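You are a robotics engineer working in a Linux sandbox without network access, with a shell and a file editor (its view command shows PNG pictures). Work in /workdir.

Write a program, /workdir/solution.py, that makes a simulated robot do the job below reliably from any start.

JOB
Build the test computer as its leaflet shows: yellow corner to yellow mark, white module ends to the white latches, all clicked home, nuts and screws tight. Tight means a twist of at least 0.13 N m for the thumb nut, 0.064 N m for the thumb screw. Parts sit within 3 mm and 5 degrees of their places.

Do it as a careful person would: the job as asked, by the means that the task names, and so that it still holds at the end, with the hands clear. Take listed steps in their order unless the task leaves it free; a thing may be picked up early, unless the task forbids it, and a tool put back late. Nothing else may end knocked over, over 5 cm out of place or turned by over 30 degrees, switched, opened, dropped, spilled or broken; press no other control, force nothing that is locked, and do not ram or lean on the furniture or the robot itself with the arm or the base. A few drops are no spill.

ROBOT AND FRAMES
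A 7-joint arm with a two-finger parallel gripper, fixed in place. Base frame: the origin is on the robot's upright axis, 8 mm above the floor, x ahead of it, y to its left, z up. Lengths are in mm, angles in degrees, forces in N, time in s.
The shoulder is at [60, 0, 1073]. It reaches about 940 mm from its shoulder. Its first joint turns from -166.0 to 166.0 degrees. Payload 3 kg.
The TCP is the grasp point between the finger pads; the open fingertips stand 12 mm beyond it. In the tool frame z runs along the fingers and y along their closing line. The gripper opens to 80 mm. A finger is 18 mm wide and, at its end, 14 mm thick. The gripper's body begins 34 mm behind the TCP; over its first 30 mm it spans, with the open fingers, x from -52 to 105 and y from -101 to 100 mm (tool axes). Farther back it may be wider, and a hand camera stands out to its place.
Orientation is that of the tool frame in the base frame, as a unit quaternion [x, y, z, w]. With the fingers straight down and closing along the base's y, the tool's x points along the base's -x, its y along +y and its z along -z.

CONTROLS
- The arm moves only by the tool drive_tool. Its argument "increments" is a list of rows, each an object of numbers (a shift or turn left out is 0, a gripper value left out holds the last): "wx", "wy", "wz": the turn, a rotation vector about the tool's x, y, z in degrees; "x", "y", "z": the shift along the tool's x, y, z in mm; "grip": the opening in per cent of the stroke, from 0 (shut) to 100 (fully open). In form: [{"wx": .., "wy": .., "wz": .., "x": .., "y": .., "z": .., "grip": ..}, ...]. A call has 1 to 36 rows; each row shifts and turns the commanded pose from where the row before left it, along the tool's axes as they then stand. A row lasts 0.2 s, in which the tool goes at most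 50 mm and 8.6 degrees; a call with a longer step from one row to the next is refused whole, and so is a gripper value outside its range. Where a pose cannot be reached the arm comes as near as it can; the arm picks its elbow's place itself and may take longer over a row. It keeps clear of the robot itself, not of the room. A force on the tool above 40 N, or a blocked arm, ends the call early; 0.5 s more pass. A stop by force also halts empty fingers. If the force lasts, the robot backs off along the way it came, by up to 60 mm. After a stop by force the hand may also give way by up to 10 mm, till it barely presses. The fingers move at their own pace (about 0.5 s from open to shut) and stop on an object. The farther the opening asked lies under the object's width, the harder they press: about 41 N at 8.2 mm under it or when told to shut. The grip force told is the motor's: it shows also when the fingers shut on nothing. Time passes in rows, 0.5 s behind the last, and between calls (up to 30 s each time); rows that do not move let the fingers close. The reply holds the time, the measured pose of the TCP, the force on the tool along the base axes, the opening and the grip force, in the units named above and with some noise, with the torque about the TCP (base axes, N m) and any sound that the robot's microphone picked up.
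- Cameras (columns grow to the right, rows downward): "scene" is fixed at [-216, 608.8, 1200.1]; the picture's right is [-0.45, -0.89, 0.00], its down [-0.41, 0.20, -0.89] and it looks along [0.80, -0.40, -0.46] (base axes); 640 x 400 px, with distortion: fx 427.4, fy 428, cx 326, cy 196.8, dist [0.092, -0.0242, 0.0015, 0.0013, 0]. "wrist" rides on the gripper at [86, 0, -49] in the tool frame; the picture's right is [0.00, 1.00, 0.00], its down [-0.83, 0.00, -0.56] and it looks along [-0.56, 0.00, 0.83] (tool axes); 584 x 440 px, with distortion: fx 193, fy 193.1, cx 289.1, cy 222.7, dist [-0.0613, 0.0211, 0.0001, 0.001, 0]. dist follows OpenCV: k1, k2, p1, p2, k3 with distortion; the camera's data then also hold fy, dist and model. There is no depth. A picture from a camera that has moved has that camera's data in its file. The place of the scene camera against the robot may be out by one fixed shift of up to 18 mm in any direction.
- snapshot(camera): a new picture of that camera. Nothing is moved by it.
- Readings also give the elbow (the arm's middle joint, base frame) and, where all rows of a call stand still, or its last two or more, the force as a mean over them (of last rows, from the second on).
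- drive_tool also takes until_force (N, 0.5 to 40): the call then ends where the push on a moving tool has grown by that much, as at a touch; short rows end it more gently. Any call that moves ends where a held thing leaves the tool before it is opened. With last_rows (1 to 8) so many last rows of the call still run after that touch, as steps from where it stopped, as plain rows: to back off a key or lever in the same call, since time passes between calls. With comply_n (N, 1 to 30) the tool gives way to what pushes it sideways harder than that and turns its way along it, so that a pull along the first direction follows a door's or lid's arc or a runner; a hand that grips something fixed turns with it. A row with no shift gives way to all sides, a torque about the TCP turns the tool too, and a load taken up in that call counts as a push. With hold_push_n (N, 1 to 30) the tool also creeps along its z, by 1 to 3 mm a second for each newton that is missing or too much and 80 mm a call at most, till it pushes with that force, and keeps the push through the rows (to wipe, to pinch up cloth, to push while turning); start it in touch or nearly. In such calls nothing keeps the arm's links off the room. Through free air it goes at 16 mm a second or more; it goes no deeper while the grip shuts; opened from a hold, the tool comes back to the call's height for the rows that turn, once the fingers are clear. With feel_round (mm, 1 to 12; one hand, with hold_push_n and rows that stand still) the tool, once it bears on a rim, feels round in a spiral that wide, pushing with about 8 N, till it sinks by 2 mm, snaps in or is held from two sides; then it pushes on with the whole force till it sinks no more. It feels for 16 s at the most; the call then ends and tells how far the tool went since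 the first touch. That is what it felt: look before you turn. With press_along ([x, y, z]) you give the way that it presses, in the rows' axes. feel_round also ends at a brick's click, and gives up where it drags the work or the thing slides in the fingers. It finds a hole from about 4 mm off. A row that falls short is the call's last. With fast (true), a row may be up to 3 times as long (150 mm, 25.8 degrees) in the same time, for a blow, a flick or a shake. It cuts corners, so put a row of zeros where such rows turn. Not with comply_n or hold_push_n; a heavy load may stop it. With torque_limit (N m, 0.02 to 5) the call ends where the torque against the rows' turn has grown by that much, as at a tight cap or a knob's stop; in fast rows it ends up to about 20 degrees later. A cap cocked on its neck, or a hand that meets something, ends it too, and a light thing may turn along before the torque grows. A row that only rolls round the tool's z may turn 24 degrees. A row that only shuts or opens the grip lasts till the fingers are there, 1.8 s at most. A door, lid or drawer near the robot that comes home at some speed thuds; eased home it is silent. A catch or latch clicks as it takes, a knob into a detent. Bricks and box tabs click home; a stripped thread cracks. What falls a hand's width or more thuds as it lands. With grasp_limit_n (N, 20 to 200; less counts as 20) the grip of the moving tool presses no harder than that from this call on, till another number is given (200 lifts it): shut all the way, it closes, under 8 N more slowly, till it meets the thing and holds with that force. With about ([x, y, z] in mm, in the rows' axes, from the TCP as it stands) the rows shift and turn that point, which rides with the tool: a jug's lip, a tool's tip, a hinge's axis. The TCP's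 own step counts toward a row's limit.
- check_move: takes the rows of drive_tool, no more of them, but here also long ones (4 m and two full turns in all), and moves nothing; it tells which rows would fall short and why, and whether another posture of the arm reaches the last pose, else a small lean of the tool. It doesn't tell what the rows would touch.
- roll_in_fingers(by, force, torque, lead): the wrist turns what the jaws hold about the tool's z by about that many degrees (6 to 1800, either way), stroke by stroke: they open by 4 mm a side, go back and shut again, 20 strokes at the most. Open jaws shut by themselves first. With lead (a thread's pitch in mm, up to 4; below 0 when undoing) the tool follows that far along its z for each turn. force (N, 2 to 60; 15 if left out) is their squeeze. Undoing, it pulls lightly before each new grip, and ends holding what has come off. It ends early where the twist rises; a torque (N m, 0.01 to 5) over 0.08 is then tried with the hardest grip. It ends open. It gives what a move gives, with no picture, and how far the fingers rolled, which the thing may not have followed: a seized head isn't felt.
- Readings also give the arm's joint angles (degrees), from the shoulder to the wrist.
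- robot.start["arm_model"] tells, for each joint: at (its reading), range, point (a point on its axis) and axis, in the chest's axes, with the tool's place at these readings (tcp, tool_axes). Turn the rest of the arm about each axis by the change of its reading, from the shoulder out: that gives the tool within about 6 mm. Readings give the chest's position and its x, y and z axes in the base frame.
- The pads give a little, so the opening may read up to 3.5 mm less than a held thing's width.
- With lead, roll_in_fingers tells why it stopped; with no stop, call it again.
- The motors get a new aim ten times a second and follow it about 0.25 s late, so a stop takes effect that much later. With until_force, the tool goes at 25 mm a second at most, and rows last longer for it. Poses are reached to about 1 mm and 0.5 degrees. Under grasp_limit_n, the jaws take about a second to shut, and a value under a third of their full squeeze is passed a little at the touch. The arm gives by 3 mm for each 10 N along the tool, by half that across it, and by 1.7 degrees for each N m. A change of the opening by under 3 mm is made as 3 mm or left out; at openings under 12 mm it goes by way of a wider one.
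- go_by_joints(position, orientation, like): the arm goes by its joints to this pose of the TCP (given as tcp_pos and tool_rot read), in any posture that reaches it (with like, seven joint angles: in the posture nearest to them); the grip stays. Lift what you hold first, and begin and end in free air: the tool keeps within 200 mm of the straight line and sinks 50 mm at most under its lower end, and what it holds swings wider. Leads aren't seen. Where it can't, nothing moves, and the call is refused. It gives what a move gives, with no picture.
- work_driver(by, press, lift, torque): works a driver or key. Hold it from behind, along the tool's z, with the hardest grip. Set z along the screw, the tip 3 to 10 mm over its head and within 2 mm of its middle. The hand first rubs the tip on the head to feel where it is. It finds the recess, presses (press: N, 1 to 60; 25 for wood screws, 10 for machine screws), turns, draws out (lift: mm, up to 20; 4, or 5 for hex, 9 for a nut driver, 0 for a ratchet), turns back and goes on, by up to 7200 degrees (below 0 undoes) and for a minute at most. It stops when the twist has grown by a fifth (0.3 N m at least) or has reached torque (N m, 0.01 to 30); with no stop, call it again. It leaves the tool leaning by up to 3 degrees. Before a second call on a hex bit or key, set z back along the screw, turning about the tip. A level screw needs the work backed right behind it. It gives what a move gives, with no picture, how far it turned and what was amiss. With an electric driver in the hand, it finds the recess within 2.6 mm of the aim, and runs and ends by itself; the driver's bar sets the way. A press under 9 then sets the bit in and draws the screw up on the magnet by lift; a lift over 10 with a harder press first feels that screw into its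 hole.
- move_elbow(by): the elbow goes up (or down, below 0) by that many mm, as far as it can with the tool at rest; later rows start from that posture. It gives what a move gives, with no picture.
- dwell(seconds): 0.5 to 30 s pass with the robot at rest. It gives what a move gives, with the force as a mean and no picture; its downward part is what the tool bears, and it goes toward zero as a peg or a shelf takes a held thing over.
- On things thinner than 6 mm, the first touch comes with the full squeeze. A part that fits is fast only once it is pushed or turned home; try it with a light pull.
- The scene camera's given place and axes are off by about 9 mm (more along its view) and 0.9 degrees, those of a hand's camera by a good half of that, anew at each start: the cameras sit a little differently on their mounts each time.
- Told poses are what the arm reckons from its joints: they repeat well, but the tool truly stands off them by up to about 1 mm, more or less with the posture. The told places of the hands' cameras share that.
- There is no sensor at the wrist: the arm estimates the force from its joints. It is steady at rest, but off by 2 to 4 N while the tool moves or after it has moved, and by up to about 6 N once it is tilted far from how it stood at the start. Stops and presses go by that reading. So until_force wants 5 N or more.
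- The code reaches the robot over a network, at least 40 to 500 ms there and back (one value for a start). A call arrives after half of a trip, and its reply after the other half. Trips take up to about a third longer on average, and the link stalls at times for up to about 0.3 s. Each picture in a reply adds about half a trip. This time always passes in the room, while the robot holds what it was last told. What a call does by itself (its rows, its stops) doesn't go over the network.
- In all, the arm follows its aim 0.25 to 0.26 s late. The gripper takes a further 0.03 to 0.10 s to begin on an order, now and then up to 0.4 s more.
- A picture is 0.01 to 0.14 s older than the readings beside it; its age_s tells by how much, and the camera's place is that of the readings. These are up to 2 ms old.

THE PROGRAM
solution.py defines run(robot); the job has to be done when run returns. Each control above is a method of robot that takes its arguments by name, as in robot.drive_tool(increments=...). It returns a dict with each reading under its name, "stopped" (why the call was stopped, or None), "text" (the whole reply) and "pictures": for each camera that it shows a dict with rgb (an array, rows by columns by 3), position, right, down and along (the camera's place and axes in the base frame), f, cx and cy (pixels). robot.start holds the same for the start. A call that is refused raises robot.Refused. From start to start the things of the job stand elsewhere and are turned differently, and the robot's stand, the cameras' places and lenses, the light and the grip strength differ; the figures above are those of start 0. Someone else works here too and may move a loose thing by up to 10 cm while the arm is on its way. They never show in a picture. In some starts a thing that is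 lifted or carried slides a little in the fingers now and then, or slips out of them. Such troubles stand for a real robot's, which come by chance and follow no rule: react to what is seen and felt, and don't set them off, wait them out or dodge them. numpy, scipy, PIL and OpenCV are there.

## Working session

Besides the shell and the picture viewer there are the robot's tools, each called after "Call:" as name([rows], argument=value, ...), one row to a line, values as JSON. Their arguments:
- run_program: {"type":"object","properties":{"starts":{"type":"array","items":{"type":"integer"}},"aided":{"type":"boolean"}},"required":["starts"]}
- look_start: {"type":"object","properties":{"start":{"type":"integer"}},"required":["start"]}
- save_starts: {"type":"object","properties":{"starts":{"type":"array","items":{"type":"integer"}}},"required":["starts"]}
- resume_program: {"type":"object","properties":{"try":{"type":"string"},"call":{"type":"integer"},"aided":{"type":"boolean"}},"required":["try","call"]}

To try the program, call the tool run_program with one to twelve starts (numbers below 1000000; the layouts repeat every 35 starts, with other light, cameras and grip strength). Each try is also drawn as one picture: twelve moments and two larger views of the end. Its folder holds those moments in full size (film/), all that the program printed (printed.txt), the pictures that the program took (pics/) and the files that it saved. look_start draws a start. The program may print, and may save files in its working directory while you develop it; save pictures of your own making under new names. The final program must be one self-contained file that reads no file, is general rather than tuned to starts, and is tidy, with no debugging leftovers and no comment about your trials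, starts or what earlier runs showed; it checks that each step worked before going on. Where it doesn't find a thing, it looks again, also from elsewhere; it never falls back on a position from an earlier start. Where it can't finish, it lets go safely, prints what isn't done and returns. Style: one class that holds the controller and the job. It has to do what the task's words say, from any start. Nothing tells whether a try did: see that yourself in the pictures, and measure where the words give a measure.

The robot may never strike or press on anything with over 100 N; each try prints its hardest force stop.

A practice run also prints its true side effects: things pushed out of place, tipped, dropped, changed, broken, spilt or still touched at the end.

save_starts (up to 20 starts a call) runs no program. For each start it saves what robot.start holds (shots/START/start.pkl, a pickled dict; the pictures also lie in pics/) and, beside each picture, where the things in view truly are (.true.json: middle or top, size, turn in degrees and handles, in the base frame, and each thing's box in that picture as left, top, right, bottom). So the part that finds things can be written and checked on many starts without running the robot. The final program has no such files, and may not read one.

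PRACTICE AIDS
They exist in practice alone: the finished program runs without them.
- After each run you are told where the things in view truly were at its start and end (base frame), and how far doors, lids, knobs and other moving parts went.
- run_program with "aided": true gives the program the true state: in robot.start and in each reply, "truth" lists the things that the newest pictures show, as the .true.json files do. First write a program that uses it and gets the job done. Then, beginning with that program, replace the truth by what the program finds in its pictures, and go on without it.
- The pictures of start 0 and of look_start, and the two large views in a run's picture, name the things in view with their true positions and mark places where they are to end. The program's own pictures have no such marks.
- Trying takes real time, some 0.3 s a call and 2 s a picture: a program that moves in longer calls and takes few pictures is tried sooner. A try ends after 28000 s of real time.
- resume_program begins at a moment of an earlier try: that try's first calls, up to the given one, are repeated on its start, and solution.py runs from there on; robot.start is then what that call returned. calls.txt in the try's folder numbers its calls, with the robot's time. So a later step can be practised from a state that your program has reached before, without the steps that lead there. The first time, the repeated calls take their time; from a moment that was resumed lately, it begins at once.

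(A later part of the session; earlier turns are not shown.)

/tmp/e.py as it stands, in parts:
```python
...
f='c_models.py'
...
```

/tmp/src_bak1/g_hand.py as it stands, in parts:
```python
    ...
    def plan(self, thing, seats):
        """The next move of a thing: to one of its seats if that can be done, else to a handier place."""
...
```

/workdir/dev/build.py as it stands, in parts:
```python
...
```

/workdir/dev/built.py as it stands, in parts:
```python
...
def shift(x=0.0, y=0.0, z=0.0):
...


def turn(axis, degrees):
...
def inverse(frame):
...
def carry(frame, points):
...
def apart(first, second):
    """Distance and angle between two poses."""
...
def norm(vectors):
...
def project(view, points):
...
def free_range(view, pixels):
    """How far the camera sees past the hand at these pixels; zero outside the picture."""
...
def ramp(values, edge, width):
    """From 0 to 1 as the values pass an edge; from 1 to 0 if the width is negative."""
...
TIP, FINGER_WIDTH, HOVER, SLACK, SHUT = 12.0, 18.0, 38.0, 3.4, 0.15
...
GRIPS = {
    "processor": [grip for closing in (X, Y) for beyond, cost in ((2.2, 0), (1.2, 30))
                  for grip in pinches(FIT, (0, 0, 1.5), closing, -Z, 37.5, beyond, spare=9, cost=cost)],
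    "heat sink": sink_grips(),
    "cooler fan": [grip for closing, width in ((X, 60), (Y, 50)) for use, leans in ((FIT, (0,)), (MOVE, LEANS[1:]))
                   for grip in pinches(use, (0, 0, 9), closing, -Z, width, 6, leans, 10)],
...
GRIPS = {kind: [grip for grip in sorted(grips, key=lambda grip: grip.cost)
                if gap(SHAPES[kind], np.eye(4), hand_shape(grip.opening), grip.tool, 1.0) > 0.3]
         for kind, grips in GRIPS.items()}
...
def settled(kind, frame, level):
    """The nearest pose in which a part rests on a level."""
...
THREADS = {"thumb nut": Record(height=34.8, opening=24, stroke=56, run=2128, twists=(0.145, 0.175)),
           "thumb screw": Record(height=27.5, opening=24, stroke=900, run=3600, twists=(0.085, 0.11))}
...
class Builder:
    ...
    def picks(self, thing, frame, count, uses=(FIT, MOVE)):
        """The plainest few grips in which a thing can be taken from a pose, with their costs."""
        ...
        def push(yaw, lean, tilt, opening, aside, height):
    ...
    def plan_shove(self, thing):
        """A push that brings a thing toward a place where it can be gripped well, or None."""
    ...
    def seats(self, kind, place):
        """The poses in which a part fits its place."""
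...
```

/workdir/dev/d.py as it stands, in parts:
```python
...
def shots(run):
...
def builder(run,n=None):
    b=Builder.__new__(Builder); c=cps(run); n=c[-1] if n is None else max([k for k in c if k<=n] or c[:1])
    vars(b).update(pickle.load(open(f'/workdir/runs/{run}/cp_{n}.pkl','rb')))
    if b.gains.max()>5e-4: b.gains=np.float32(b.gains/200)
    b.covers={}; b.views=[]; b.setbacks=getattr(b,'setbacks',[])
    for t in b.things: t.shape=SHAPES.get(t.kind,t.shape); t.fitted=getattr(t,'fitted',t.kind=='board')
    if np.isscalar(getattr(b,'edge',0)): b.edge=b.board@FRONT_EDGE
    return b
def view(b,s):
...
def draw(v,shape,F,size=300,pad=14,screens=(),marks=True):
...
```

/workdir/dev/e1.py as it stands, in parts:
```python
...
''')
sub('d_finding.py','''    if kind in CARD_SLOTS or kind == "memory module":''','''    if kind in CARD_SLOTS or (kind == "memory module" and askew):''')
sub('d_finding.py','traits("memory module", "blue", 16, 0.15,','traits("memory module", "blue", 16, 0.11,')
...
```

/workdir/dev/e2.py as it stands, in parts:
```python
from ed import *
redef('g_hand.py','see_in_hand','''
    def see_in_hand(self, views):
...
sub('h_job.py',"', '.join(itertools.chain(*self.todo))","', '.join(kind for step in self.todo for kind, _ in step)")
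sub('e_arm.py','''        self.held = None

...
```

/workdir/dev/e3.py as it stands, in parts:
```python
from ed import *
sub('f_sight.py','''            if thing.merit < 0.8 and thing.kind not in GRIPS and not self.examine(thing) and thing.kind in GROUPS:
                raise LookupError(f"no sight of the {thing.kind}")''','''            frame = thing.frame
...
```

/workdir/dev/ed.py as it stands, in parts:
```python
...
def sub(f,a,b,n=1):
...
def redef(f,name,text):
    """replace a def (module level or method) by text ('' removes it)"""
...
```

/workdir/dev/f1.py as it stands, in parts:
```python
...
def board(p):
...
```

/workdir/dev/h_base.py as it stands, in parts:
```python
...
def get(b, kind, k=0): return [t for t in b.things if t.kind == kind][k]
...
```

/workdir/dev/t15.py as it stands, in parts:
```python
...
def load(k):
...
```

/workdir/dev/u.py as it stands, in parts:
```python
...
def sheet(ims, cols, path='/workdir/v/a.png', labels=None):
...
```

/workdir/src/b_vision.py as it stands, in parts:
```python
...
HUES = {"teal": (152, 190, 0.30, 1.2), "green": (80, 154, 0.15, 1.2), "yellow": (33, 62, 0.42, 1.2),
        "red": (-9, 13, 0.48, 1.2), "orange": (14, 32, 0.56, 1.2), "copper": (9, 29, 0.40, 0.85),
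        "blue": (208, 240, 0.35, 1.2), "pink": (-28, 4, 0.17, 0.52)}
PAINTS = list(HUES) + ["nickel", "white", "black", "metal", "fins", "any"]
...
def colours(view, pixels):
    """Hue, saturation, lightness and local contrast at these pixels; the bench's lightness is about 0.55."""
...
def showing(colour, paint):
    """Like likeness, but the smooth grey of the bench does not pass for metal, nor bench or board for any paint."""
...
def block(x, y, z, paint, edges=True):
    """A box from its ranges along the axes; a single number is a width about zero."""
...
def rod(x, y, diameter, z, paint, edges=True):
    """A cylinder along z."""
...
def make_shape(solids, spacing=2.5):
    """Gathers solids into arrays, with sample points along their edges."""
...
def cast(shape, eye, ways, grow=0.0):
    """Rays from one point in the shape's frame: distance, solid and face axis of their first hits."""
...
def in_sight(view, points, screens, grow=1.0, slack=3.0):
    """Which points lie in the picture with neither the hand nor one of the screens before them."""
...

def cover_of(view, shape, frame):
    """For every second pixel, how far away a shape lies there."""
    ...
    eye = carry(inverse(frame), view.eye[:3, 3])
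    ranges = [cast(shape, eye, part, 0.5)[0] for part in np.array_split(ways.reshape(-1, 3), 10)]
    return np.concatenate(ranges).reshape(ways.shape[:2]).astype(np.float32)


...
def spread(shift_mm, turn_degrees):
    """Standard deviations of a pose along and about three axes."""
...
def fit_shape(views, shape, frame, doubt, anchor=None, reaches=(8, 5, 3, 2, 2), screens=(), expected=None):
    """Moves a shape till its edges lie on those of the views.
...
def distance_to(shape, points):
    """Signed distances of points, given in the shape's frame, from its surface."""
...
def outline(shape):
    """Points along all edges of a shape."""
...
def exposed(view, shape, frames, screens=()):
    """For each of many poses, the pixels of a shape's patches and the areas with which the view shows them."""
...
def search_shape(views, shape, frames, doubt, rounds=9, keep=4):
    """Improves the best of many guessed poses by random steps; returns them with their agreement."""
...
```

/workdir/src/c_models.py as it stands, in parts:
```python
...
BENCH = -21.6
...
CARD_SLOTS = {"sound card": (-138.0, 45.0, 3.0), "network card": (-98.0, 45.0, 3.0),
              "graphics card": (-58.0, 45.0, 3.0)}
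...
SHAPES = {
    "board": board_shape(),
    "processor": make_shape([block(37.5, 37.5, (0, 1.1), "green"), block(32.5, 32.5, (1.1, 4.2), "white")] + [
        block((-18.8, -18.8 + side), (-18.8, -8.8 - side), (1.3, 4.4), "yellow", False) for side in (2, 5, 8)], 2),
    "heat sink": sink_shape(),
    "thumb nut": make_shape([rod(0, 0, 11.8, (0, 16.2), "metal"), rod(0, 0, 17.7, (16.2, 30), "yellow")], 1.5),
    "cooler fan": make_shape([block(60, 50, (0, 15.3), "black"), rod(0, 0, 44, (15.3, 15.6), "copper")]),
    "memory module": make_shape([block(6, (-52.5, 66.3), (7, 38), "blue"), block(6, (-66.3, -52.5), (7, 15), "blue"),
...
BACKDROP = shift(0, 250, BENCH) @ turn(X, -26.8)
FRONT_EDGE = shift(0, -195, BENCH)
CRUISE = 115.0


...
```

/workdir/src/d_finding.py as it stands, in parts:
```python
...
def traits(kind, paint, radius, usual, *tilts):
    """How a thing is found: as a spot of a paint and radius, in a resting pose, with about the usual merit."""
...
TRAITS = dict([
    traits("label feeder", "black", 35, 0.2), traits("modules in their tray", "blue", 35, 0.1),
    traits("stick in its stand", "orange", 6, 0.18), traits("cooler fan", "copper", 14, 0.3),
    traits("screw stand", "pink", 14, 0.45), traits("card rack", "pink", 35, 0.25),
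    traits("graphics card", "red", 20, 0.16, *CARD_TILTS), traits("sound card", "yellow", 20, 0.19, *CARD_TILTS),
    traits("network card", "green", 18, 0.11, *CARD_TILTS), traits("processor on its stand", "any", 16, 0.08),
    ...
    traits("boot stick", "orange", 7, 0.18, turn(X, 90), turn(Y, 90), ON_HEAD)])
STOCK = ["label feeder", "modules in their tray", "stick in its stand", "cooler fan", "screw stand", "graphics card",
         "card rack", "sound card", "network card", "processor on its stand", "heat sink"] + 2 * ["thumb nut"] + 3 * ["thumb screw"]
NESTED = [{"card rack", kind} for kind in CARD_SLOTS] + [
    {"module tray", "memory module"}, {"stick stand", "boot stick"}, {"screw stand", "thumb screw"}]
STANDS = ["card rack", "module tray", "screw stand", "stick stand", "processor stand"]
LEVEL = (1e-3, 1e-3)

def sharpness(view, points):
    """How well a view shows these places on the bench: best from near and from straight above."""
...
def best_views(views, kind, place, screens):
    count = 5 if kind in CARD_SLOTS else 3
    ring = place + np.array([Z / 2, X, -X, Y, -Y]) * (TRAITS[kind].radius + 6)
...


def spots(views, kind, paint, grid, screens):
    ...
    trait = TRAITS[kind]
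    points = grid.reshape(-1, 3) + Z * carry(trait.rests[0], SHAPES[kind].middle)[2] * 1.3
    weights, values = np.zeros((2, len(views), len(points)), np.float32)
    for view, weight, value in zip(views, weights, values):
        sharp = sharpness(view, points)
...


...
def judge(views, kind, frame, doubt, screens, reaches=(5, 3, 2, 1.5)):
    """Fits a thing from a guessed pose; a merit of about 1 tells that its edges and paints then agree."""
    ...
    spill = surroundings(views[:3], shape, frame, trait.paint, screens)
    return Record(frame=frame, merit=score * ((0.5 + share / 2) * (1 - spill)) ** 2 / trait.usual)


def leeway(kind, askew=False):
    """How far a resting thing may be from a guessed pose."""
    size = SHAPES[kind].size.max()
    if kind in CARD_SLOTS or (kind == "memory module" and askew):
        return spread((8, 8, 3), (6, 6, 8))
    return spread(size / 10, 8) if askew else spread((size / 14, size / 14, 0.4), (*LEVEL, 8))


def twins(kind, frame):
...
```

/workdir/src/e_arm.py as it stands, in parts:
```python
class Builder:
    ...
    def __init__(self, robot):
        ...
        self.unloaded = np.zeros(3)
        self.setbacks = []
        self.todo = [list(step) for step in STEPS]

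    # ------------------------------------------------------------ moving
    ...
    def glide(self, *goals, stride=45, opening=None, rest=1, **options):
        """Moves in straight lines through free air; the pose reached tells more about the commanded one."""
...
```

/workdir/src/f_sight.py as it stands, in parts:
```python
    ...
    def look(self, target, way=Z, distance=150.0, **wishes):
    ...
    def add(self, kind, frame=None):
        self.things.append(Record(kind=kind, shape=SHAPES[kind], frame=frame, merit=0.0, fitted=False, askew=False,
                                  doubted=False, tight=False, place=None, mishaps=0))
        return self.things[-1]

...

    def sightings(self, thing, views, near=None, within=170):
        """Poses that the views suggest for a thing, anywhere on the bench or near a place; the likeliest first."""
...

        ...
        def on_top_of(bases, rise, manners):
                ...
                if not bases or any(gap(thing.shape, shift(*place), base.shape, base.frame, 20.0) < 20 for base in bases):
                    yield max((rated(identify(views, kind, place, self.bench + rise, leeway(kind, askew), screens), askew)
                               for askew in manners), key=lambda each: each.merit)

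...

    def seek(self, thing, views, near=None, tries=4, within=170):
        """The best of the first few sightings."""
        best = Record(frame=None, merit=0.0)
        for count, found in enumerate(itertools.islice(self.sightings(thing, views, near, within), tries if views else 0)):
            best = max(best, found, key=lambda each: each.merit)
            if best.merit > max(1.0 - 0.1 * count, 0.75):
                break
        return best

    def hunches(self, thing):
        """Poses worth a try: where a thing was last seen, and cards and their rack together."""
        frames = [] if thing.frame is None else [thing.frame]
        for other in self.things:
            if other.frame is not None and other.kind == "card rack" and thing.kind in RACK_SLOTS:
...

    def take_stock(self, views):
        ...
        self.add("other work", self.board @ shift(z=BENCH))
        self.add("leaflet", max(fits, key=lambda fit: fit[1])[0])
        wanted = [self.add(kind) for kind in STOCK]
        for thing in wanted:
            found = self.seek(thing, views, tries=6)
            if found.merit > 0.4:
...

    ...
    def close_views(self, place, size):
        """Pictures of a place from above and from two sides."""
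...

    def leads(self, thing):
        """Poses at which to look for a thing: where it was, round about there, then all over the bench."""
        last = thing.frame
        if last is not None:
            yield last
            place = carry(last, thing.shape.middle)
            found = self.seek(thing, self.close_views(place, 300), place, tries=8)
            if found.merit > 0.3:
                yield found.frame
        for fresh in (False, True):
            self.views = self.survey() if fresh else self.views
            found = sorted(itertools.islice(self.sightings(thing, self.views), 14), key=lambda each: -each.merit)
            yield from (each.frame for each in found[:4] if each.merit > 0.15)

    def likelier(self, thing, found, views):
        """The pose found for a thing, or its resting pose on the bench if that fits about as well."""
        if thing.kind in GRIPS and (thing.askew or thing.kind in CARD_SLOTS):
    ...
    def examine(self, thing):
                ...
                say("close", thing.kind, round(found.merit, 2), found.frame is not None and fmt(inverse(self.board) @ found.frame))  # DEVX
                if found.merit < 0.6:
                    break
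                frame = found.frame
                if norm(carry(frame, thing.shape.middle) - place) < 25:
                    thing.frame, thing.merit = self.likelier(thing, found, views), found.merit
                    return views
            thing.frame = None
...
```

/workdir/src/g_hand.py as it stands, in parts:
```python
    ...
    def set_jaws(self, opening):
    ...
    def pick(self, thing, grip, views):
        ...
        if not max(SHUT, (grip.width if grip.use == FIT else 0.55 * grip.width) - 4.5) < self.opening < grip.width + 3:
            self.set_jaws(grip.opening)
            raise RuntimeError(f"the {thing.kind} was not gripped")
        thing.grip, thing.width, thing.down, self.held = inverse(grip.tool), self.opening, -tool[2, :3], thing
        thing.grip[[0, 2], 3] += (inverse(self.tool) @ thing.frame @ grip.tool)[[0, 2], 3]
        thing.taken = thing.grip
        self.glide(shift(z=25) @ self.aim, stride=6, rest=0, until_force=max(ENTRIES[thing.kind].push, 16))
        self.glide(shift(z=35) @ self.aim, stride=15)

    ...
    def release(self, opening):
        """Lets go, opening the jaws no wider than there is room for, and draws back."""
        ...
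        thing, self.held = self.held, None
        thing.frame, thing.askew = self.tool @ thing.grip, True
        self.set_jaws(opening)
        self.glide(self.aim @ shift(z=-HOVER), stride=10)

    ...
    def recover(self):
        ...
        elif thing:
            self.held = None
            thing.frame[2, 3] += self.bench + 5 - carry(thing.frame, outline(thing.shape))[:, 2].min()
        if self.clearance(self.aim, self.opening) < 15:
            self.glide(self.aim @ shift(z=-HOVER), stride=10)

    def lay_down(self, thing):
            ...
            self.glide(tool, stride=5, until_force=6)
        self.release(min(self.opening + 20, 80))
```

```bash
cd /workdir/dev; export OMP_NUM_THREADS=1 OPENBLAS_NUM_THREADS=1; cat > t52.py <<'E'
from d import *
ims=[]
def show(run,cp,kind,ns,k=0):
    b=builder(run,cp); t=[t for t in b.things if t.kind==kind][k]; S=shots(run)
    for n in ns:
        v=view(b,min(S,key=lambda s:abs(s['n']-n))); ims.append(draw(v,t.shape,t.frame,330,marks=False))
show('036_start55',680,'cooler fan',(682,685,688))
show('036_start55',590,'cooler fan',(597,600))
sheet(ims,5)
E
python3 t52.py
```

```text
(no output)
```

View /workdir/v/a.png

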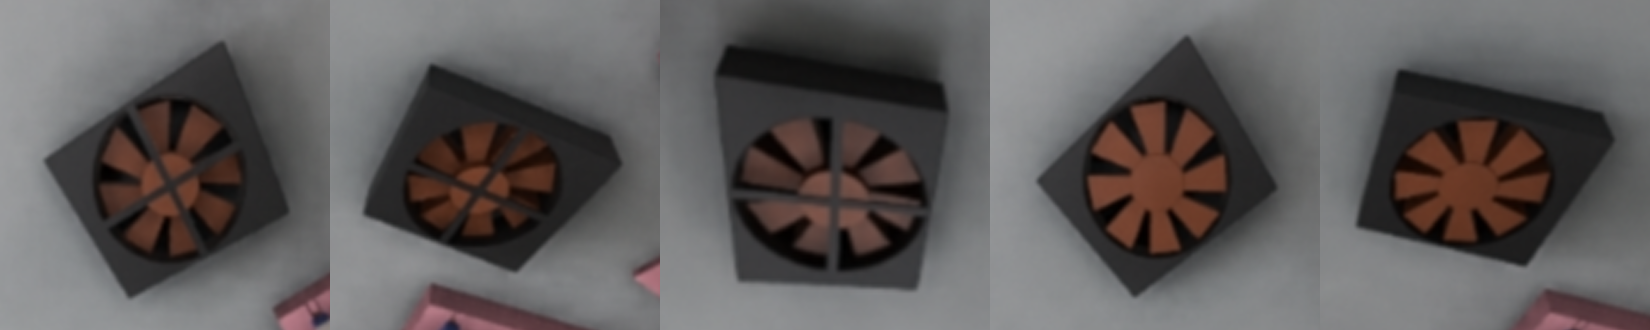

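```bash
cd /workdir; cp -r src bak/src_038; cat > dev/e4.py <<'E'
from ed import *
sub('c_models.py','''    "cooler fan": make_shape([block(60, 50, (0, 15.3), "black"), rod(0, 0, 44, (15.3, 15.6), "copper")]),''',
'''    "cooler fan": make_shape([block(60, 50, (0.2, 15.3), "black"), rod(0, 0, 44, (15.3, 15.6), "copper"),
                              rod(0, 0, 38, (0.1, 0.2), "copper", False),
                              block(30, 2.6, (0, 0.1), "black"), block(2.6, 30, (0, 0.1), "black")]),''')
sub('d_finding.py','''    traits("label feeder", "black", 35, 0.2), traits("modules in their tray", "blue", 35, 0.1),
    traits("stick in its stand", "orange", 6, 0.18), traits("cooler fan", "copper", 14, 0.3),
''','''    traits("modules in their tray", "blue", 35, 0.1),
    traits("stick in its stand", "orange", 6, 0.18), traits("cooler fan", "copper", 14, 0.3),
''')
sub('d_finding.py','''STOCK = ["label feeder", "modules in their tray", "stick in its stand", "cooler fan", "screw stand", "graphics card",
         "card rack", "sound card",''','''STOCK = ["modules in their tray", "stick in its stand", "cooler fan", "screw stand", "graphics card", "card rack",
         "sound card",''')
sub('d_finding.py','''STANDS = ["card rack", "module tray", "screw stand", "stick stand", "processor stand"]
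''','''GREYS = ["nickel", "white", "metal", "fins", "any"]
LOOKALIKES = {"nickel": GREYS, "fins": GREYS + ["black"], "any": GREYS + list(HUES)[1:], "copper": ["orange"], "orange": ["copper"]}
''')
redef('d_finding.py','spots','''
def votes_for(views, trait, grid, screens):
    """How much the views show a thing's paint, and none of the screens, round the places of a level grid (3 mm wide)."""
    points = grid.reshape(-1, 3)
    weights, values = np.zeros((2, len(views), len(points)), np.float32)
    for view, weight, value in zip(views, weights, values):
        sharp = sharpness(view, points)
        index = np.flatnonzero(sharp > 0.03)
        pixels = project(view, points[index])
        weight[index] = sharp[index] ** (0.3 if len(trait.rests) > 4 else 1) * (free_range(view, pixels) > 500)
        value[index] = showing(colours(view, pixels), trait.paint)
    hot = np.sum(weights * values, 0) > 0.1 * np.sum(weights, 0)
    for view, weight in zip(views, weights):
        index = np.flatnonzero(hot & (weight > 0))
        weight[index] *= in_sight(view, points[index], screens, 3.0, 0.5)
    votes = (hot * np.sum(weights * values, 0) / (np.sum(weights, 0) + 0.08)).reshape(grid.shape[:2])
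    votes, around = (cv2.GaussianBlur(votes, (0, 0), trait.radius / share) for share in (4.5, 1.5))
    return votes - around * (trait.paint in ("nickel", "any"))


def spots(views, kind, grid, heights, screens):
    """Places at these heights over a grid at which a thing seems to be, the likeliest first."""
    levels = np.array([votes_for(views, kind, grid + height * Z, screens) for height in heights])
    votes, points = levels.max(0), grid + np.array(heights)[levels.argmax(0), None] * Z
    peaks = (votes == ndimage.maximum_filter(votes, 2 * (TRAITS[kind].radius // 3) + 5)) & (votes > 0.08)
    return points[peaks][np.argsort(-votes[peaks])]
''')
sub('d_finding.py','def votes_for(views, trait, grid','def votes_for(views, kind, grid')
sub('d_finding.py','''    points = grid.reshape(-1, 3)
''','''    trait, points = TRAITS[kind], grid.reshape(-1, 3)
''')
sub('d_finding.py','if len(trait.rests) > 4 else','if kind in CARD_SLOTS else')
sub('d_finding.py','''    return Record(frame=frame, merit=score * ((0.5 + share / 2) * (1 - spill)) ** 2 / trait.usual)''',
'''    seen, whole = (sum(exposed(view, shape, frame[None], each)[1].sum() for view in views[:3]) for each in (screens, ()))
    score *= min(1.0, 3 * seen / (whole + 1e-9))
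    return Record(frame=frame, merit=score * ((0.5 + share / 2) * (1 - spill)) ** 2 / trait.usual)''')
redef('d_finding.py','leeway','''
def leeway(kind, askew=False):
    """How far a thing may be from a guessed pose, be it askew or at rest on a level."""
    size = SHAPES[kind].size.max()
    if kind in CARD_SLOTS and not askew:
        return spread((8, 8, 3), (6, 6, 8))
    return spread(min(size / 10, 7), 8) if askew else spread((size / 14, size / 14, 0.4), (*LEVEL, 8))
''')
redef('d_finding.py','twins','''
def twins(kind, frame, askew=False):
    """Poses in which a thing looks much the same."""
    shape, flips = SHAPES[kind], []
    if askew or kind in (*CARD_SLOTS, "memory module", "boot stick"):
        flips += [turn(axis, 180) for axis in (X, Y, Z)]
    if "processor" in kind:
        flips += [turn(Z, angle) for angle in (90, 180, 270)]
    elif kind in ("heat sink", "cooler fan"):
        flips += [turn(Z, 90)] + [shift(*5 * way) for way in (X, -X, Y, -Y)]
    elif kind == "modules in their tray":
        flips += [turn(Z, 180)]
    middle = shape.middle if shape.round[0] else (shape.low[0] + shape.high[0]) / 2
    return [frame @ shift(*middle) @ flip @ shift(*-middle) for flip in flips]


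def best_fit(views, kind, found, screens, askew):
    """The best pose for a thing, from roughly found ones and the twins of the best of them."""
    doubt = leeway(kind, askew)
    best = max((judge(views, kind, each.frame, doubt, screens) for each in found), key=lambda each: each.merit)
    frames = [best.frame] + twins(kind, best.frame, askew) if best.merit > 0.15 else []
    return max([best] + [judge(views, kind, frame, doubt, screens, (8, 5, 3, 2, 1.5)) for frame in frames],
               key=lambda each: each.merit)
''')
redef('d_finding.py','identify','''
def find_resting(views, kind, place, level, screens):
    """The best pose for a thing that rests on a level near a place."""
    small, span, doubt = SHAPES[kind].size.max() < 30, TRAITS[kind].radius // 17, leeway(kind)
    offsets = list(itertools.product(np.arange(-span, span + 1) * 21, repeat=2))
    found, chosen = [], best_views(views, kind, place, screens)
    for rest in TRAITS[kind].rests:
        turned = [turn(Z, yaw) @ rest for yaw in range(0, 360, 15)]
        guesses = [shift(place[0] + x, place[1] + y, level + 5 * (doubt[2] > 1)) @ each
                   for each in turned for x, y in offsets]
        found += search_shape(chosen, SHAPES[kind], guesses, doubt, keep=7 if small else 3)
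    return best_fit(views, kind, sorted(found, key=lambda each: -each.share)[:7 if small else 5], screens, False)


def find_tumbled(views, masked, kind, place, screens):
    """The best pose for a thing that lies anyhow about a place; the masked views leave out what looks like it."""
    shape, chance, count = SHAPES[kind], np.random.default_rng(0), 8000
    guesses = np.tile(np.eye(4), (count, 1, 1))
    guesses[:, :3, :3] = Rotation.from_quat(chance.normal(size=(count, 4))).as_matrix()
    within = shape.middle + chance.uniform(-0.3, 0.3, (count, 3)) * shape.size
    guesses[:, :3, 3] = place + chance.normal(size=(count, 3)) * (2, 2, 5) - np.einsum("kij,kj->ki", guesses[:, :3, :3], within)
    found = search_shape(best_views(masked, kind, place, screens), shape, guesses, 1.3 * leeway(kind, True), 12, 14)
    return best_fit(views, kind, found, screens, True)
''')
redef('f_sight.py','sightings','''
    def masked(self, view, thing):
        """A view without the pixels at which other things look like this one."""
        paint, cover = TRAITS[thing.kind].paint, view.cover.copy()
        for other in self.screens(thing):
            solids = [solid for solid in other.shape.solids if PAINTS[solid.paint] in [paint] + LOOKALIKES.get(paint, [])]
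            if solids:
                cover[cover_of(view, make_shape(solids, 100), inverse(other.back), 2.0) < 1e5] = 0
        return Record(**{**vars(view), "cover": cover})

    def possible(self, thing, frame, wedged):
        """Whether a thing has room in a pose, and is not just another of its kind."""
        kind, shape = thing.kind, thing.shape
        mates = [other for other in self.things if other is thing or {kind, other.kind} in NESTED]
        room = 0.0 if wedged else self.room(shape, frame, 1.0, mates)
        room = min(room, 2 + carry(frame, outline(shape))[:, 2].min() - self.bench + 5 * (kind in CARD_SLOTS))
        return room > -min(3.0, 0.3 * shape.size.min() + thing.askew) and all(
            distance_to(shape, carry(inverse(other.frame) @ frame, [shape.middle]))[0] > 1.5
            for other in self.things if other.kind == kind and other is not thing and other.frame is not None)

    def sightings(self, thing, views, near=None, within=170):
        """Poses that the views suggest for a thing, anywhere on the bench or near a place; the likeliest first."""
        kind, screens = thing.kind, self.screens(thing)

        def rated(found, askew, wedged=False):
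            found.merit *= self.possible(thing, found.frame, wedged) * (0.85 if askew else 1)
            return found

        for frame in self.hunches(thing):
            guesses = [(each, thing.askew) for each in [frame] + twins(kind, frame, thing.askew)]
            guesses += [(settled(kind, frame, self.bench), False)] if thing.askew else []
            yield max((rated(judge(views, kind, each, leeway(kind, askew) / 2, screens, (8, 5, 3, 2, 1.5)), askew, askew)
                       for each, askew in guesses), key=lambda each: each.merit)
        xs, ys = np.arange(-550, 520, 3.0), np.arange(-205, 320, 3.0)
        if near is not None:
            x, y, _ = np.clip(carry(inverse(self.board), near), (-550, -205, 0), (520, 320, 0))
            xs, ys = xs[np.abs(xs - x) < within], ys[np.abs(ys - y) < within]
        grid = carry(self.board, np.stack(np.meshgrid(xs, ys, BENCH), axis=-1)[:, :, 0])
        height = 1.3 * carry(TRAITS[kind].rests[0], thing.shape.middle)[2]
        searches = [(rated(find_resting(views, kind, place, self.bench, screens), False)
                     for place in spots(views, kind, grid, [height], screens))]
        if thing.askew:
            masked = [self.masked(view, thing) for view in views]
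            searches.append(rated(find_tumbled(views, masked, kind, place, screens), True)
                            for place in spots(masked, kind, grid, (6, 17, 28, 39, 52, 66), screens))
        for each in itertools.zip_longest(*searches):
            yield from filter(None, each)
''')
sub('b_vision.py','def cover_of(view, shape, frame):','def cover_of(view, shape, frame, grow=0.5):')
sub('b_vision.py','cast(shape, eye, part, 0.5)[0]','cast(shape, eye, part, grow)[0]')
sub('f_sight.py','''        self.add("leaflet", max(fits, key=lambda fit: fit[1])[0])
''','''        self.add("leaflet", max(fits, key=lambda fit: fit[1])[0])
        self.add("label feeder", fit_shape(views, SHAPES["label feeder"], self.board @ FEEDER,
                                           spread((5, 5, 0.1), (*LEVEL, 1)), reaches=(6, 3, 2))[0])
''')
sub('c_models.py','''FRONT_EDGE = shift(0, -195, BENCH)
''','''FRONT_EDGE = shift(0, -195, BENCH)
FEEDER = shift(-470, 76, BENCH)
''')
E
cd dev; python3 e4.py && python3 build.py; cat > t54.py <<'E'
from d import *
cases=pickle.load(open('drops.pkl','rb')); sel=[int(a) for a in sys.argv[2:]] or range(len(cases)); out={}
cache={}
for k in sel:
    c=cases[k]
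    if c.run not in cache: cache={c.run:shots(c.run)}
    b=builder(c.run,c.cp); t=b.things[c.index]; ctr=np.array(c.truth['centre'])
    vs=[view(b,s) for s in cache[c.run] if s['n'] in c.ns and not s['held']]
    worth=[sharpness(v,ctr)*in_sight(v,ctr[None]+np.array([X,-X,Y,-Y])*t.shape.size.max()/2,[]).mean()**2 for v in vs]
    if len(vs)<3: continue
    i=int(np.argmax([np.sum(np.sqrt(np.minimum(worth[j:j+3],1.5)))*(1.1 if j==0 else 1) for j in range(len(vs)-2)])); vs=vs[i:i+3]
    t0=time.time(); F=list(itertools.islice(b.sightings(t,vs,ctr+(20,-20,0),120),5)); f=max(F,key=lambda f:f.merit)
    e=norm(carry(f.frame,t.shape.middle)-ctr); tilt=np.degrees(np.arccos(np.clip(f.frame[2,2],-1,1)))
    ok=e<7 and abs(tilt-c.truth['tilt'])<6 and f.merit>.6
    out[k]=(f,[v.n for v in vs],ok)
    print(k,'ok %.1f'%f.merit if ok else ('BAD',c.kind,[round(float(x.merit),2) for x in F],'err %.1f tilt %.0f/%d'%(e,tilt,c.truth['tilt']),np.round(worth[i:i+3],1).tolist()),'%.0fs'%(time.time()-t0),end=' | ' if ok else '\n',flush=True)
pickle.dump(out,open('found%s.pkl'%sys.argv[1],'wb'))
E
export OMP_NUM_THREADS=1 OPENBLAS_NUM_THREADS=1; (python3 t54.py a $(seq 0 33) > a.txt 2>&1 & python3 t54.py b $(seq 34 68) > b.txt 2>&1; wait); cat a.txt b.txt
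```

```text
2243 lines
0 ('BAD', 'thumb nut', [0.0], 'err 28.1 tilt 77/90', [0.0, 0.0, 0.0]) 0s
1 ok 1.5 2s | 2 ok 1.0 3s | 3 ('BAD', 'thumb nut', [0.0, 0.87, 0.66, 0.82], 'err 73.1 tilt 101/90', [0.0, 0.0, 0.0]) 1s
4 ok 1.2 3s | 5 ok 2.1 2s | 6 ok 2.8 3s | 7 ('BAD', 'thumb nut', [0.0, 0.4, 0.04, 0.29], 'err 84.6 tilt 83/90', [0.0, 0.0, 0.0]) 3s
8 ok 1.2 2s | 9 ok 1.7 4s | 10 ('BAD', 'memory module', [0.11, 0.0, 1.68, 0.73, 1.7], 'err 101.9 tilt 108/18', [0.4, 0.7, 0.7]) 4s
11 ok 1.3 3s | 12 ok 1.6 3s | 13 ok 4.6 2s | 14 ok 1.1 3s | 15 ok 3.5 3s | 16 ok 4.9 3s | 17 ok 1.3 3s | 18 ok 3.2 4s | 19 ('BAD', 'memory module', [0.01, 0.78, 0.76, 0.91], 'err 3.4 tilt 10/0', [1.0, 0.4, 0.9]) 3s
20 ('BAD', 'memory module', [2.87, 0.0, 0.0, 0.0, 1.01], 'err 148.7 tilt 91/0', [1.0, 1.2, 1.4]) 3s
21 ok 4.2 2s | 22 ok 1.7 3s | 23 ok 1.2 2s | 24 ok 2.3 4s | 25 ('BAD', 'thumb nut', [0.0, 1.95, 1.69, 2.35, 2.09], 'err 174.8 tilt 90/90', [1.8, 1.0, 1.2]) 3s
26 ok 1.7 4s | 27 ('BAD', 'memory module', [0.0], 'err 753.7 tilt 89/90', [0.0, 0.0, 0.0]) 0s
28 ('BAD', 'sound card', [0.0, 0.0, 0.04, 0.0, 1.9], 'err 63.7 tilt 168/17', [0.9, 0.3, 1.4]) 2s
29 ok 2.2 3s | 30 ok 1.5 4s | 31 ok 2.4 3s | 32 ('BAD', 'memory module', [0.06, 0.0, 0.0, 0.0, 0.0], 'err 58.2 tilt 1/141', [0.9, 0.5, 1.4]) 4s
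33 ok 1.4 2s | /workdir/dev/t54.py:11: RuntimeWarning: invalid value encountered in sqrt
  i=int(np.argmax([np.sum(np.sqrt(np.minimum(worth[j:j+3],1.5)))*(1.1 if j==0 else 1) for j in range(len(vs)-2)])); vs=vs[i:i+3]
34 ('BAD', 'sound card', [0.02, 0.0, 0.0], 'err 133.1 tilt 95/90', [0.0, 0.0, -0.0]) 0s
35 ok 1.4 3s | 36 ok 3.2 4s | 37 ok 2.9 4s | 38 ok 1.5 2s | 39 ok 1.6 2s | 40 ok 1.1 3s | 41 ok 2.0 4s | 42 ok 4.4 3s | 43 ('BAD', 'sound card', [0.3, 0.05, 0.11], 'err 44.1 tilt 90/84', [0.0, 0.0, -0.0]) 0s
44 ok 1.9 4s | 45 ('BAD', 'heat sink', [0.12, 0.0, 0.0, 0.0, 0.0], 'err 110.9 tilt 2/45', [0.5, 0.7, 0.0]) 4s
46 ok 1.9 3s | 47 ('BAD', 'network card', [0.0, 0.0, 0.0, 0.0, 3.07], 'err 15.0 tilt 93/79', [0.1, 0.0, 1.6]) 1s
48 ok 2.5 4s | 49 ok 1.5 2s | 50 ok 1.2 2s | 51 ok 3.8 2s | 52 ok 1.5 3s | 53 ok 1.5 3s | 54 ok 1.5 3s | 55 ok 1.3 3s | 56 ('BAD', 'processor', [0.0, 0.12, 0.0, 0.34], 'err 134.9 tilt 100/0', [0.0, 0.5, 1.6]) 2s
57 ('BAD', 'memory module', [0.06, 0.0, 0.33, 0.0, 0.93], 'err 4.4 tilt 15/0', [1.7, 1.5, 0.3]) 4s
58 ok 1.5 3s | 59 ('BAD', 'sound card', [0.01, 0.0, 0.02, 0.0, 0.0], 'err 74.7 tilt 1/78', [0.2, 0.5, 0.9]) 3s
60 ('BAD', 'thumb screw', [0.06, 0.76, 0.84, 0.35, 0.0], 'err 91.5 tilt 121/0', [3.7, 0.4, 0.4]) 3s
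61 ok 2.5 5s | 62 ok 1.6 4s | 63 ok 1.3 3s | 64 ok 2.3 4s | 65 ok 3.7 3s | 66 ok 2.5 4s | 67 ok 1.2 3s | 68 ok 1.6 3s | 
```

```bash
cd /workdir/dev; export OMP_NUM_THREADS=1 OPENBLAS_NUM_THREADS=1; sed -i 's/np.minimum(worth\[j:j+3\],1.5)/np.clip(worth[j:j+3],0,1.5)/' t54.py; python3 t54.py c 0 3 7 34 43 45 47 56; cat > t55.py <<'E'
from d import *
cases=pickle.load(open('drops.pkl','rb')); out={}
for f in sorted(glob.glob('found?.pkl')): out.update(pickle.load(open(f,'rb')))
ims=[];lab=[]
for k in map(int,sys.argv[1:]):
    c=cases[k]; b=builder(c.run,c.cp); t=b.things[c.index]; ctr=np.array(c.truth['centre'])
    vs=[view(b,s) for s in shots(c.run) if s['n'] in out[k][1]]
    poss=b.possible; b.possible=lambda *a:True
    F=list(itertools.islice(b.sightings(t,vs,ctr+(20,-20,0),120),7))
    F.append(find_tumbled(vs,[b.masked(v,t) for v in vs],t.kind,ctr,b.screens(t)))
    print(k,[('%.2f e%.0f r%.1f'%(f.merit,norm(carry(f.frame,t.shape.middle)-ctr),b.room(t.shape,f.frame,5.0,[t]))) for f in F])
    f=max(F,key=lambda f:f.merit)
    for v in vs: ims.append(draw(v,t.shape,f.frame,210,screens=b.screens(t))); lab.append(str(k))
sheet(ims,9,labels=lab)
E
python3 t55.py 19 28 32 45 47 56 57 59 60
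```

```text
0 ('BAD', 'thumb nut', [0.0], 'err 28.1 tilt 77/90', [0.0, 0.0, 0.0]) 0s
3 ('BAD', 'thumb nut', [0.0, 0.87, 0.66, 0.82], 'err 73.1 tilt 101/90', [0.0, 0.0, 0.0]) 1s
7 ('BAD', 'thumb nut', [0.0, 0.4, 0.04, 0.29], 'err 84.6 tilt 83/90', [0.0, 0.0, 0.0]) 3s
34 ok 2.7 3s | 43 ok 2.2 3s | 45 ('BAD', 'heat sink', [0.12, 0.0, 0.0, 0.0, 0.0], 'err 110.9 tilt 2/45', [0.5, 0.7, 0.0]) 4s
47 ('BAD', 'network card', [0.0, 0.0, 0.0, 0.0, 3.07], 'err 15.0 tilt 93/79', [0.1, 0.0, 1.6]) 1s
56 ('BAD', 'processor', [0.0, 0.12, 0.0, 0.34], 'err 134.9 tilt 100/0', [0.0, 0.5, 1.6]) 2s
19 ['0.01 e124 r-0.6', '0.78 e27 r-5.3', '0.76 e19 r-4.3', '0.91 e3 r-6.4', '1.07 e3 r-6.4']
28 ['0.00 e117 r-6.2', '0.00 e69 r-0.5', '0.04 e24 r-6.4', '1.14 e32 r-6.4', '1.90 e64 r1.4', '1.30 e21 r-1.3', '0.10 e108 r-1.6', '2.01 e22 r-3.1']
32 ['0.06 e58 r-4.5', '0.11 e41 r-4.8', '1.98 e1 r-3.0', '0.37 e22 r-4.6', '1.98 e1 r-3.0', '2.34 e1 r-3.0']
45 ['0.12 e111 r-15.2', '0.13 e166 r-9.8', '0.32 e27 r-15.0', '0.19 e25 r-14.9', '0.21 e58 r-14.4', '0.38 e22 r-14.5', '0.14 e74 r-5.9', '0.45 e2 r-0.3']
47 ['0.00 e164 r-1.5', '0.00 e392 r-6.0', '0.00 e396 r-6.0', '1.71 e26 r-5.3', '3.07 e15 r-3.0', '3.21 e17 r-3.0']
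56 ['0.00 e128 r-5.1', '0.12 e107 r5.0', '0.02 e92 r5.0', '0.34 e135 r5.0', '0.65 e37 r1.3']
57 ['0.06 e84 r-3.7', '0.31 e26 r-5.6', '0.33 e14 r4.9', '0.14 e19 r-5.5', '0.93 e4 r-5.4', '1.00 e13 r-5.3']
59 ['0.05 e54 r-5.4', '0.00 e165 r-6.4', '0.02 e75 r-6.4', '1.76 e1 r-3.6', '0.58 e31 r-4.7', '1.26 e14 r-3.0']
60 ['0.11 e97 r-5.4', '0.76 e98 r2.4', '0.84 e92 r1.6', '0.35 e114 r5.0', '0.24 e149 r-4.3', '0.23 e148 r-5.1', '0.49 e111 r5.0', '0.51 e8 r0.5']
```

View /workdir/v/a.png

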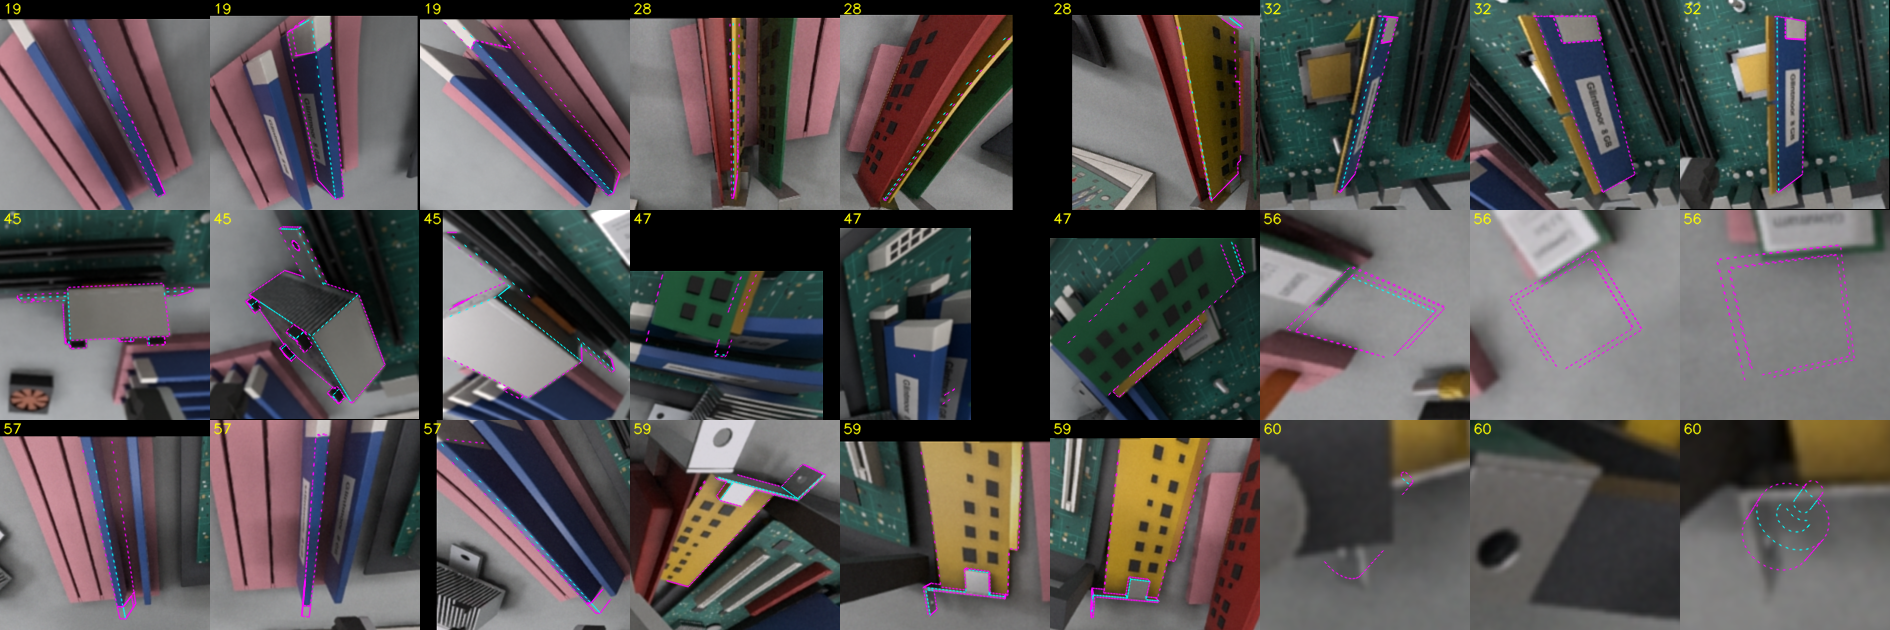

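```bash
cd /workdir; cat > dev/e4.py <<'E'
from ed import *
redef('f_sight.py','possible','''
    def credit(self, thing, frame, wedged):
        """How far to trust a pose: the thing needs room there, and must not be just another of its kind."""
        kind, shape, middle = thing.kind, thing.shape, carry(frame, [thing.shape.middle])
        mates = [other for other in self.things if other is thing or {kind, other.kind} in NESTED]
        room = 0.0 if wedged else self.room(shape, frame, 1.0, mates)
        room = min(room, 2 + carry(frame, outline(shape))[:, 2].min() - self.bench + 5 * (kind in CARD_SLOTS))
        if any(distance_to(shape, carry(inverse(other.frame), middle))[0] < 1.5
               for other in self.things if other.kind == kind and other is not thing and other.frame is not None):
            return 0.0
        misses = sum(norm(middle[0] - place) < 15 for place in self.misses)
        return 0.7 ** misses * (ramp(room, -5, 6) if thing.askew else room > -min(3.0, 0.3 * shape.size.min()))
''')
sub('f_sight.py','self.possible(thing, found.frame, wedged)','self.credit(thing, found.frame, wedged)')
sub('f_sight.py','''        frames = [] if thing.frame is None else [thing.frame]
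''','''        frames = [frame for frame in [thing.frame] + thing.trail if frame is not None]
''')
sub('f_sight.py','''        """Poses worth a try: where a thing was last seen, and cards and their rack together."""''','''        """Poses worth a try: where a thing has lately been, and cards and their rack together."""''')
sub('f_sight.py','''        for frame in self.hunches(thing):
            guesses =''','''        for frame in self.hunches(thing):
            if near is not None and norm(carry(frame, thing.shape.middle) - near) > within:
                continue
            guesses =''')
sub('f_sight.py','doubted=False, tight=False, place=None, mishaps=0))','doubted=False, tight=False, place=None, mishaps=0, trail=[], push=np.zeros(3)))')
redef('f_sight.py','seek','''
    def seek(self, thing, views, near=None, tries=4, within=170):
        """The best of the first few sightings; more are weighed for a thing that may have tumbled."""
        best, more = Record(frame=None, merit=0.0), 4 * bool(thing.trail)
        sightings = itertools.islice(self.sightings(thing, views, near, within), tries + more if views else 0)
        for count, found in enumerate(sightings):
            best = max(best, found, key=lambda each: each.merit)
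            if count >= more and best.merit > max(1.0 - 0.1 * (count - more), 0.75):
                break
        return best
''')
redef('f_sight.py','survey','''
    def survey(self, *more):
        """Pictures of the whole work area round the board, and of more places."""
        views = []
        for x, y in ((-100, -160), (-250, -120), (-400, -110), (-420, 60), (-330, 200), (-205, 60), (-120, 190),
                     (110, 190), (290, 170), (430, 120), (410, -70), (230, -110), *more):
            views += self.look(carry(self.board, (x, y, BENCH)), Z, 230, ideal=5, rolls=range(-30, 31, 15)) or self.look(
                carry(self.board, (x, y, BENCH)), Z, 230)
        return views
''')
redef('f_sight.py','leads','''
    def leads(self, thing):
        """Poses at which to look for a thing: where it was, round about there, then all over the bench."""
        last = thing.frame
        if last is not None:
            yield last
            place, thing.askew = carry(last, thing.shape.middle), thing.kind in GRIPS
            found = self.seek(thing, self.close_views(place, 300), place, tries=10)
            if found.merit > 0.3:
                yield found.frame
        for fresh in (False, True) if last is None else (True,):
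            if fresh:
                self.views, thing.askew = self.survey((150, 20), (20, -60), (-100, 20)), thing.kind in GRIPS
            found = sorted(itertools.islice(self.sightings(thing, self.views), 24), key=lambda each: -each.merit)
            yield from (each.frame for each in found[:5] if each.merit > 0.15)
''')
sub('f_sight.py','''                    thing.frame, thing.merit = self.likelier(thing, found, views), found.merit
''','''                    thing.frame, thing.merit, thing.trail = self.likelier(thing, found, views), found.merit, []
''')
sub('f_sight.py','''                if found.merit < 0.6:
                    break
                frame = found.frame
                if norm(carry(frame, thing.shape.middle) - place) < 25:
''','''                if found.merit < 0.6:
                    break
                frame = found.frame
                if norm(carry(frame, thing.shape.middle) - place) < 25:
''')
sub('d_finding.py','''    if "processor" in kind:
        flips +=''','''    if askew and shape.size[1] > 125:
        flips += [shift(y=side) for side in (-24, -12, 12, 24)]
    if "processor" in kind:
        flips +=''')
sub('e_arm.py','''        self.setbacks = []
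''','''        self.setbacks = []
        self.misses = []
''')
sub('g_hand.py','''            self.set_jaws(grip.opening)
            raise RuntimeError(f"the {thing.kind} was not gripped")
''','''            self.misses += [carry(thing.frame, thing.shape.middle)] * (self.opening <= SHUT and thing.merit < 1)
            self.set_jaws(grip.opening)
            raise RuntimeError(f"the {thing.kind} was not gripped")
''')
sub('g_hand.py','''        thing.taken = thing.grip
        self.glide(shift(z=25)''','''        thing.taken, thing.trail = thing.grip, [thing.frame]
        self.glide(shift(z=25)''')
sub('g_hand.py','''        thing.frame, thing.askew = self.tool @ thing.grip, True
        self.set_jaws(opening)''','''        thing.frame, thing.askew, thing.trail = self.tool @ thing.grip, True, []
        self.set_jaws(opening)''')
sub('g_hand.py','''            self.held = None
            thing.frame[2, 3] += self.bench + 5 - carry(thing.frame, outline(thing.shape))[:, 2].min()
''','''            self.held = None
            thing.trail.append(thing.frame)
            thing.frame = shift(z=self.bench + 10 - carry(thing.frame, outline(thing.shape))[:, 2].min()) @ thing.frame
''')
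sub('g_hand.py','''        self.release(min(self.opening + 20, 80))
''','''        self.release(min(self.opening + 20, 80))
        thing.trail = [thing.frame]
''')
sub('dev/d.py',"    for t in b.things: t.shape=","    b.misses=getattr(b,'misses',[])\n    for t in b.things: t.trail=getattr(t,'trail',[]); t.push=getattr(t,'push',np.zeros(3)); t.shape=")
E
cd dev; python3 e4.py && python3 build.py; sed -i 's/poss=b.possible; b.possible=lambda \*a:True/b.credit=lambda *a:1.0/' t55.py; export OMP_NUM_THREADS=1 OPENBLAS_NUM_THREADS=1; rm foundc.pkl; (python3 t54.py a $(seq 0 33) > a.txt 2>&1 & python3 t54.py b $(seq 34 68) > b.txt 2>&1; wait); cat a.txt b.txt | grep -o "[0-9]* ('BAD.*" | cut -c1-110
cat > t56.py <<'E'
from d import *
cases=pickle.load(open('drops.pkl','rb')); out={}
for f in sorted(glob.glob('found?.pkl')): out.update(pickle.load(open(f,'rb')))
def load(k):
    c=cases[k]; b=builder(c.run,c.cp); t=b.things[c.index]; t.frame=out[k][0].frame; b.setbacks=[]
    t.place=dict(reversed(sum(b.todo,[])))[t.kind]
    for x in b.things:
        if x.kind=='label feeder': x.frame=b.board@FEEDER
    lv=settled(t.kind,t.frame,b.bench)
    if abs(lv[2,3]-t.frame[2,3])<2 and abs(lv[2,2]-t.frame[2,2])<.1 and (t.kind in THREADS or apart(lv,t.frame)[1]<6): t.frame=lv
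    return b,t
if __name__=='__main__':
  for k in map(int,sys.argv[1:]):
    if k not in out or not out[k][2]: continue
    b,t=load(k); t0=time.time(); m=b.plan(t,b.seats(t.kind,t.place)); n=len(b.picks(t,t.frame,30))
    if m: print(k,'%s%.0f'%('F' if m.final else 'M',m.cost),end=' | ',flush=True)
    else:
        m=b.plan_shove(t); print('\n',k,t.kind,'picks',n,'shove',m and (round(m.cost),np.round(m.push@b.board[:3,:2]),getattr(m,'press','')),'%.0fs'%(time.time()-t0),flush=True)
E
(python3 t56.py $(seq 0 35) > a.txt 2>&1 & python3 t56.py $(seq 36 68) > b.txt 2>&1; wait); cat a.txt b.txt
```

```text
2255 lines
0 ('BAD', 'thumb nut', [0.0], 'err 28.1 tilt 77/90', [0.0, 0.0, 0.0]) 0s
3 ('BAD', 'thumb nut', [0.0, 0.87, 0.66, 0.82], 'err 73.1 tilt 101/90', [0.0, 0.0, 0.0]) 1s
7 ('BAD', 'thumb nut', [0.4, 0.04, 0.29], 'err 84.6 tilt 83/90', [0.0, 0.0, 0.0]) 3s
10 ('BAD', 'memory module', [0.21, 0.59, 1.68, 0.73, 1.7], 'err 101.9 tilt 108/18', [0.4, 0.7, 0.7]) 4s
19 ('BAD', 'memory module', [0.78, 0.76, 0.91], 'err 3.4 tilt 10/0', [1.0, 0.4, 0.9]) 3s
25 ('BAD', 'thumb nut', [0.0, 1.95, 1.69, 2.35, 2.09], 'err 174.8 tilt 90/90', [1.8, 1.0, 1.2]) 3s
40 ('BAD', 'memory module', [1.09, 1.52, 0.0, 0.27, 0.0], 'err 129.1 tilt 90/0', [0.9, 0.9, 1.1]) 3s
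45 ('BAD', 'heat sink', [0.0, 0.0, 0.0, 0.0, 0.0], 'err 166.2 tilt 0/45', [0.5, 0.7, 0.0]) 5s
47 ('BAD', 'network card', [0.0, 0.0, 2.57], 'err 15.0 tilt 93/79', [0.1, 0.0, 1.6]) 2s
56 ('BAD', 'processor', [0.12, 0.0, 0.34], 'err 134.9 tilt 100/0', [0.0, 0.5, 1.6]) 2s
57 ('BAD', 'memory module', [0.06, 0.0, 0.33, 0.12, 0.93], 'err 4.4 tilt 15/0', [1.7, 1.5, 0.3]) 4s
60 ('BAD', 'thumb screw', [0.06, 0.76, 0.84, 0.35, 0.15], 'err 91.5 tilt 121/0', [3.7, 0.4, 0.4]) 2s

 1 boot stick picks 0 shove (125, array([-12., -44.]), '') 27s
2 M290 | 4 M308 | 5 F208 | 6 F96 | 8 M392 | 9 F33 | 11 M545 | 12 M243 | 
 13 processor picks 0 shove None 0s

 14 graphics card picks 28 shove (174, array([  0., -46.]), '') 14s

 15 network card picks 30 shove (39, array([46.,  0.]), '') 64s

 16 network card picks 30 shove None 6s
17 M295 | 
 18 memory module picks 0 shove None 0s

 21 memory module picks 0 shove (89, array([ 40., -23.]), '') 36s
22 M156 | 23 F35 | 24 M169 | 26 F30 | 29 M286 | 30 F41 | 
 31 processor picks 0 shove (267, array([33., 33.]), '') 44s
33 F30 | 34 M463 | 35 M172 | 36 M140 | 37 M128 | 38 M183 | 39 F65 | 
 41 memory module picks 0 shove None 0s
42 M494 | 43 M475 | 
 44 boot stick picks 18 shove (38, array([-46.,   0.]), '') 55s
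46 M499 | 48 M138 | 49 M181 | 
 50 cooler fan picks 0 shove None 0s

 51 memory module picks 0 shove None 0s
52 M284 | 53 M501 | 54 M283 | 55 M193 | 
 58 memory module picks 0 shove None 5s
59 M547 | 61 F78 | 62 M140 | 63 M187 | 64 F30 | 65 M594 | 66 M570 | 67 M139 | 68 M180 | 
```

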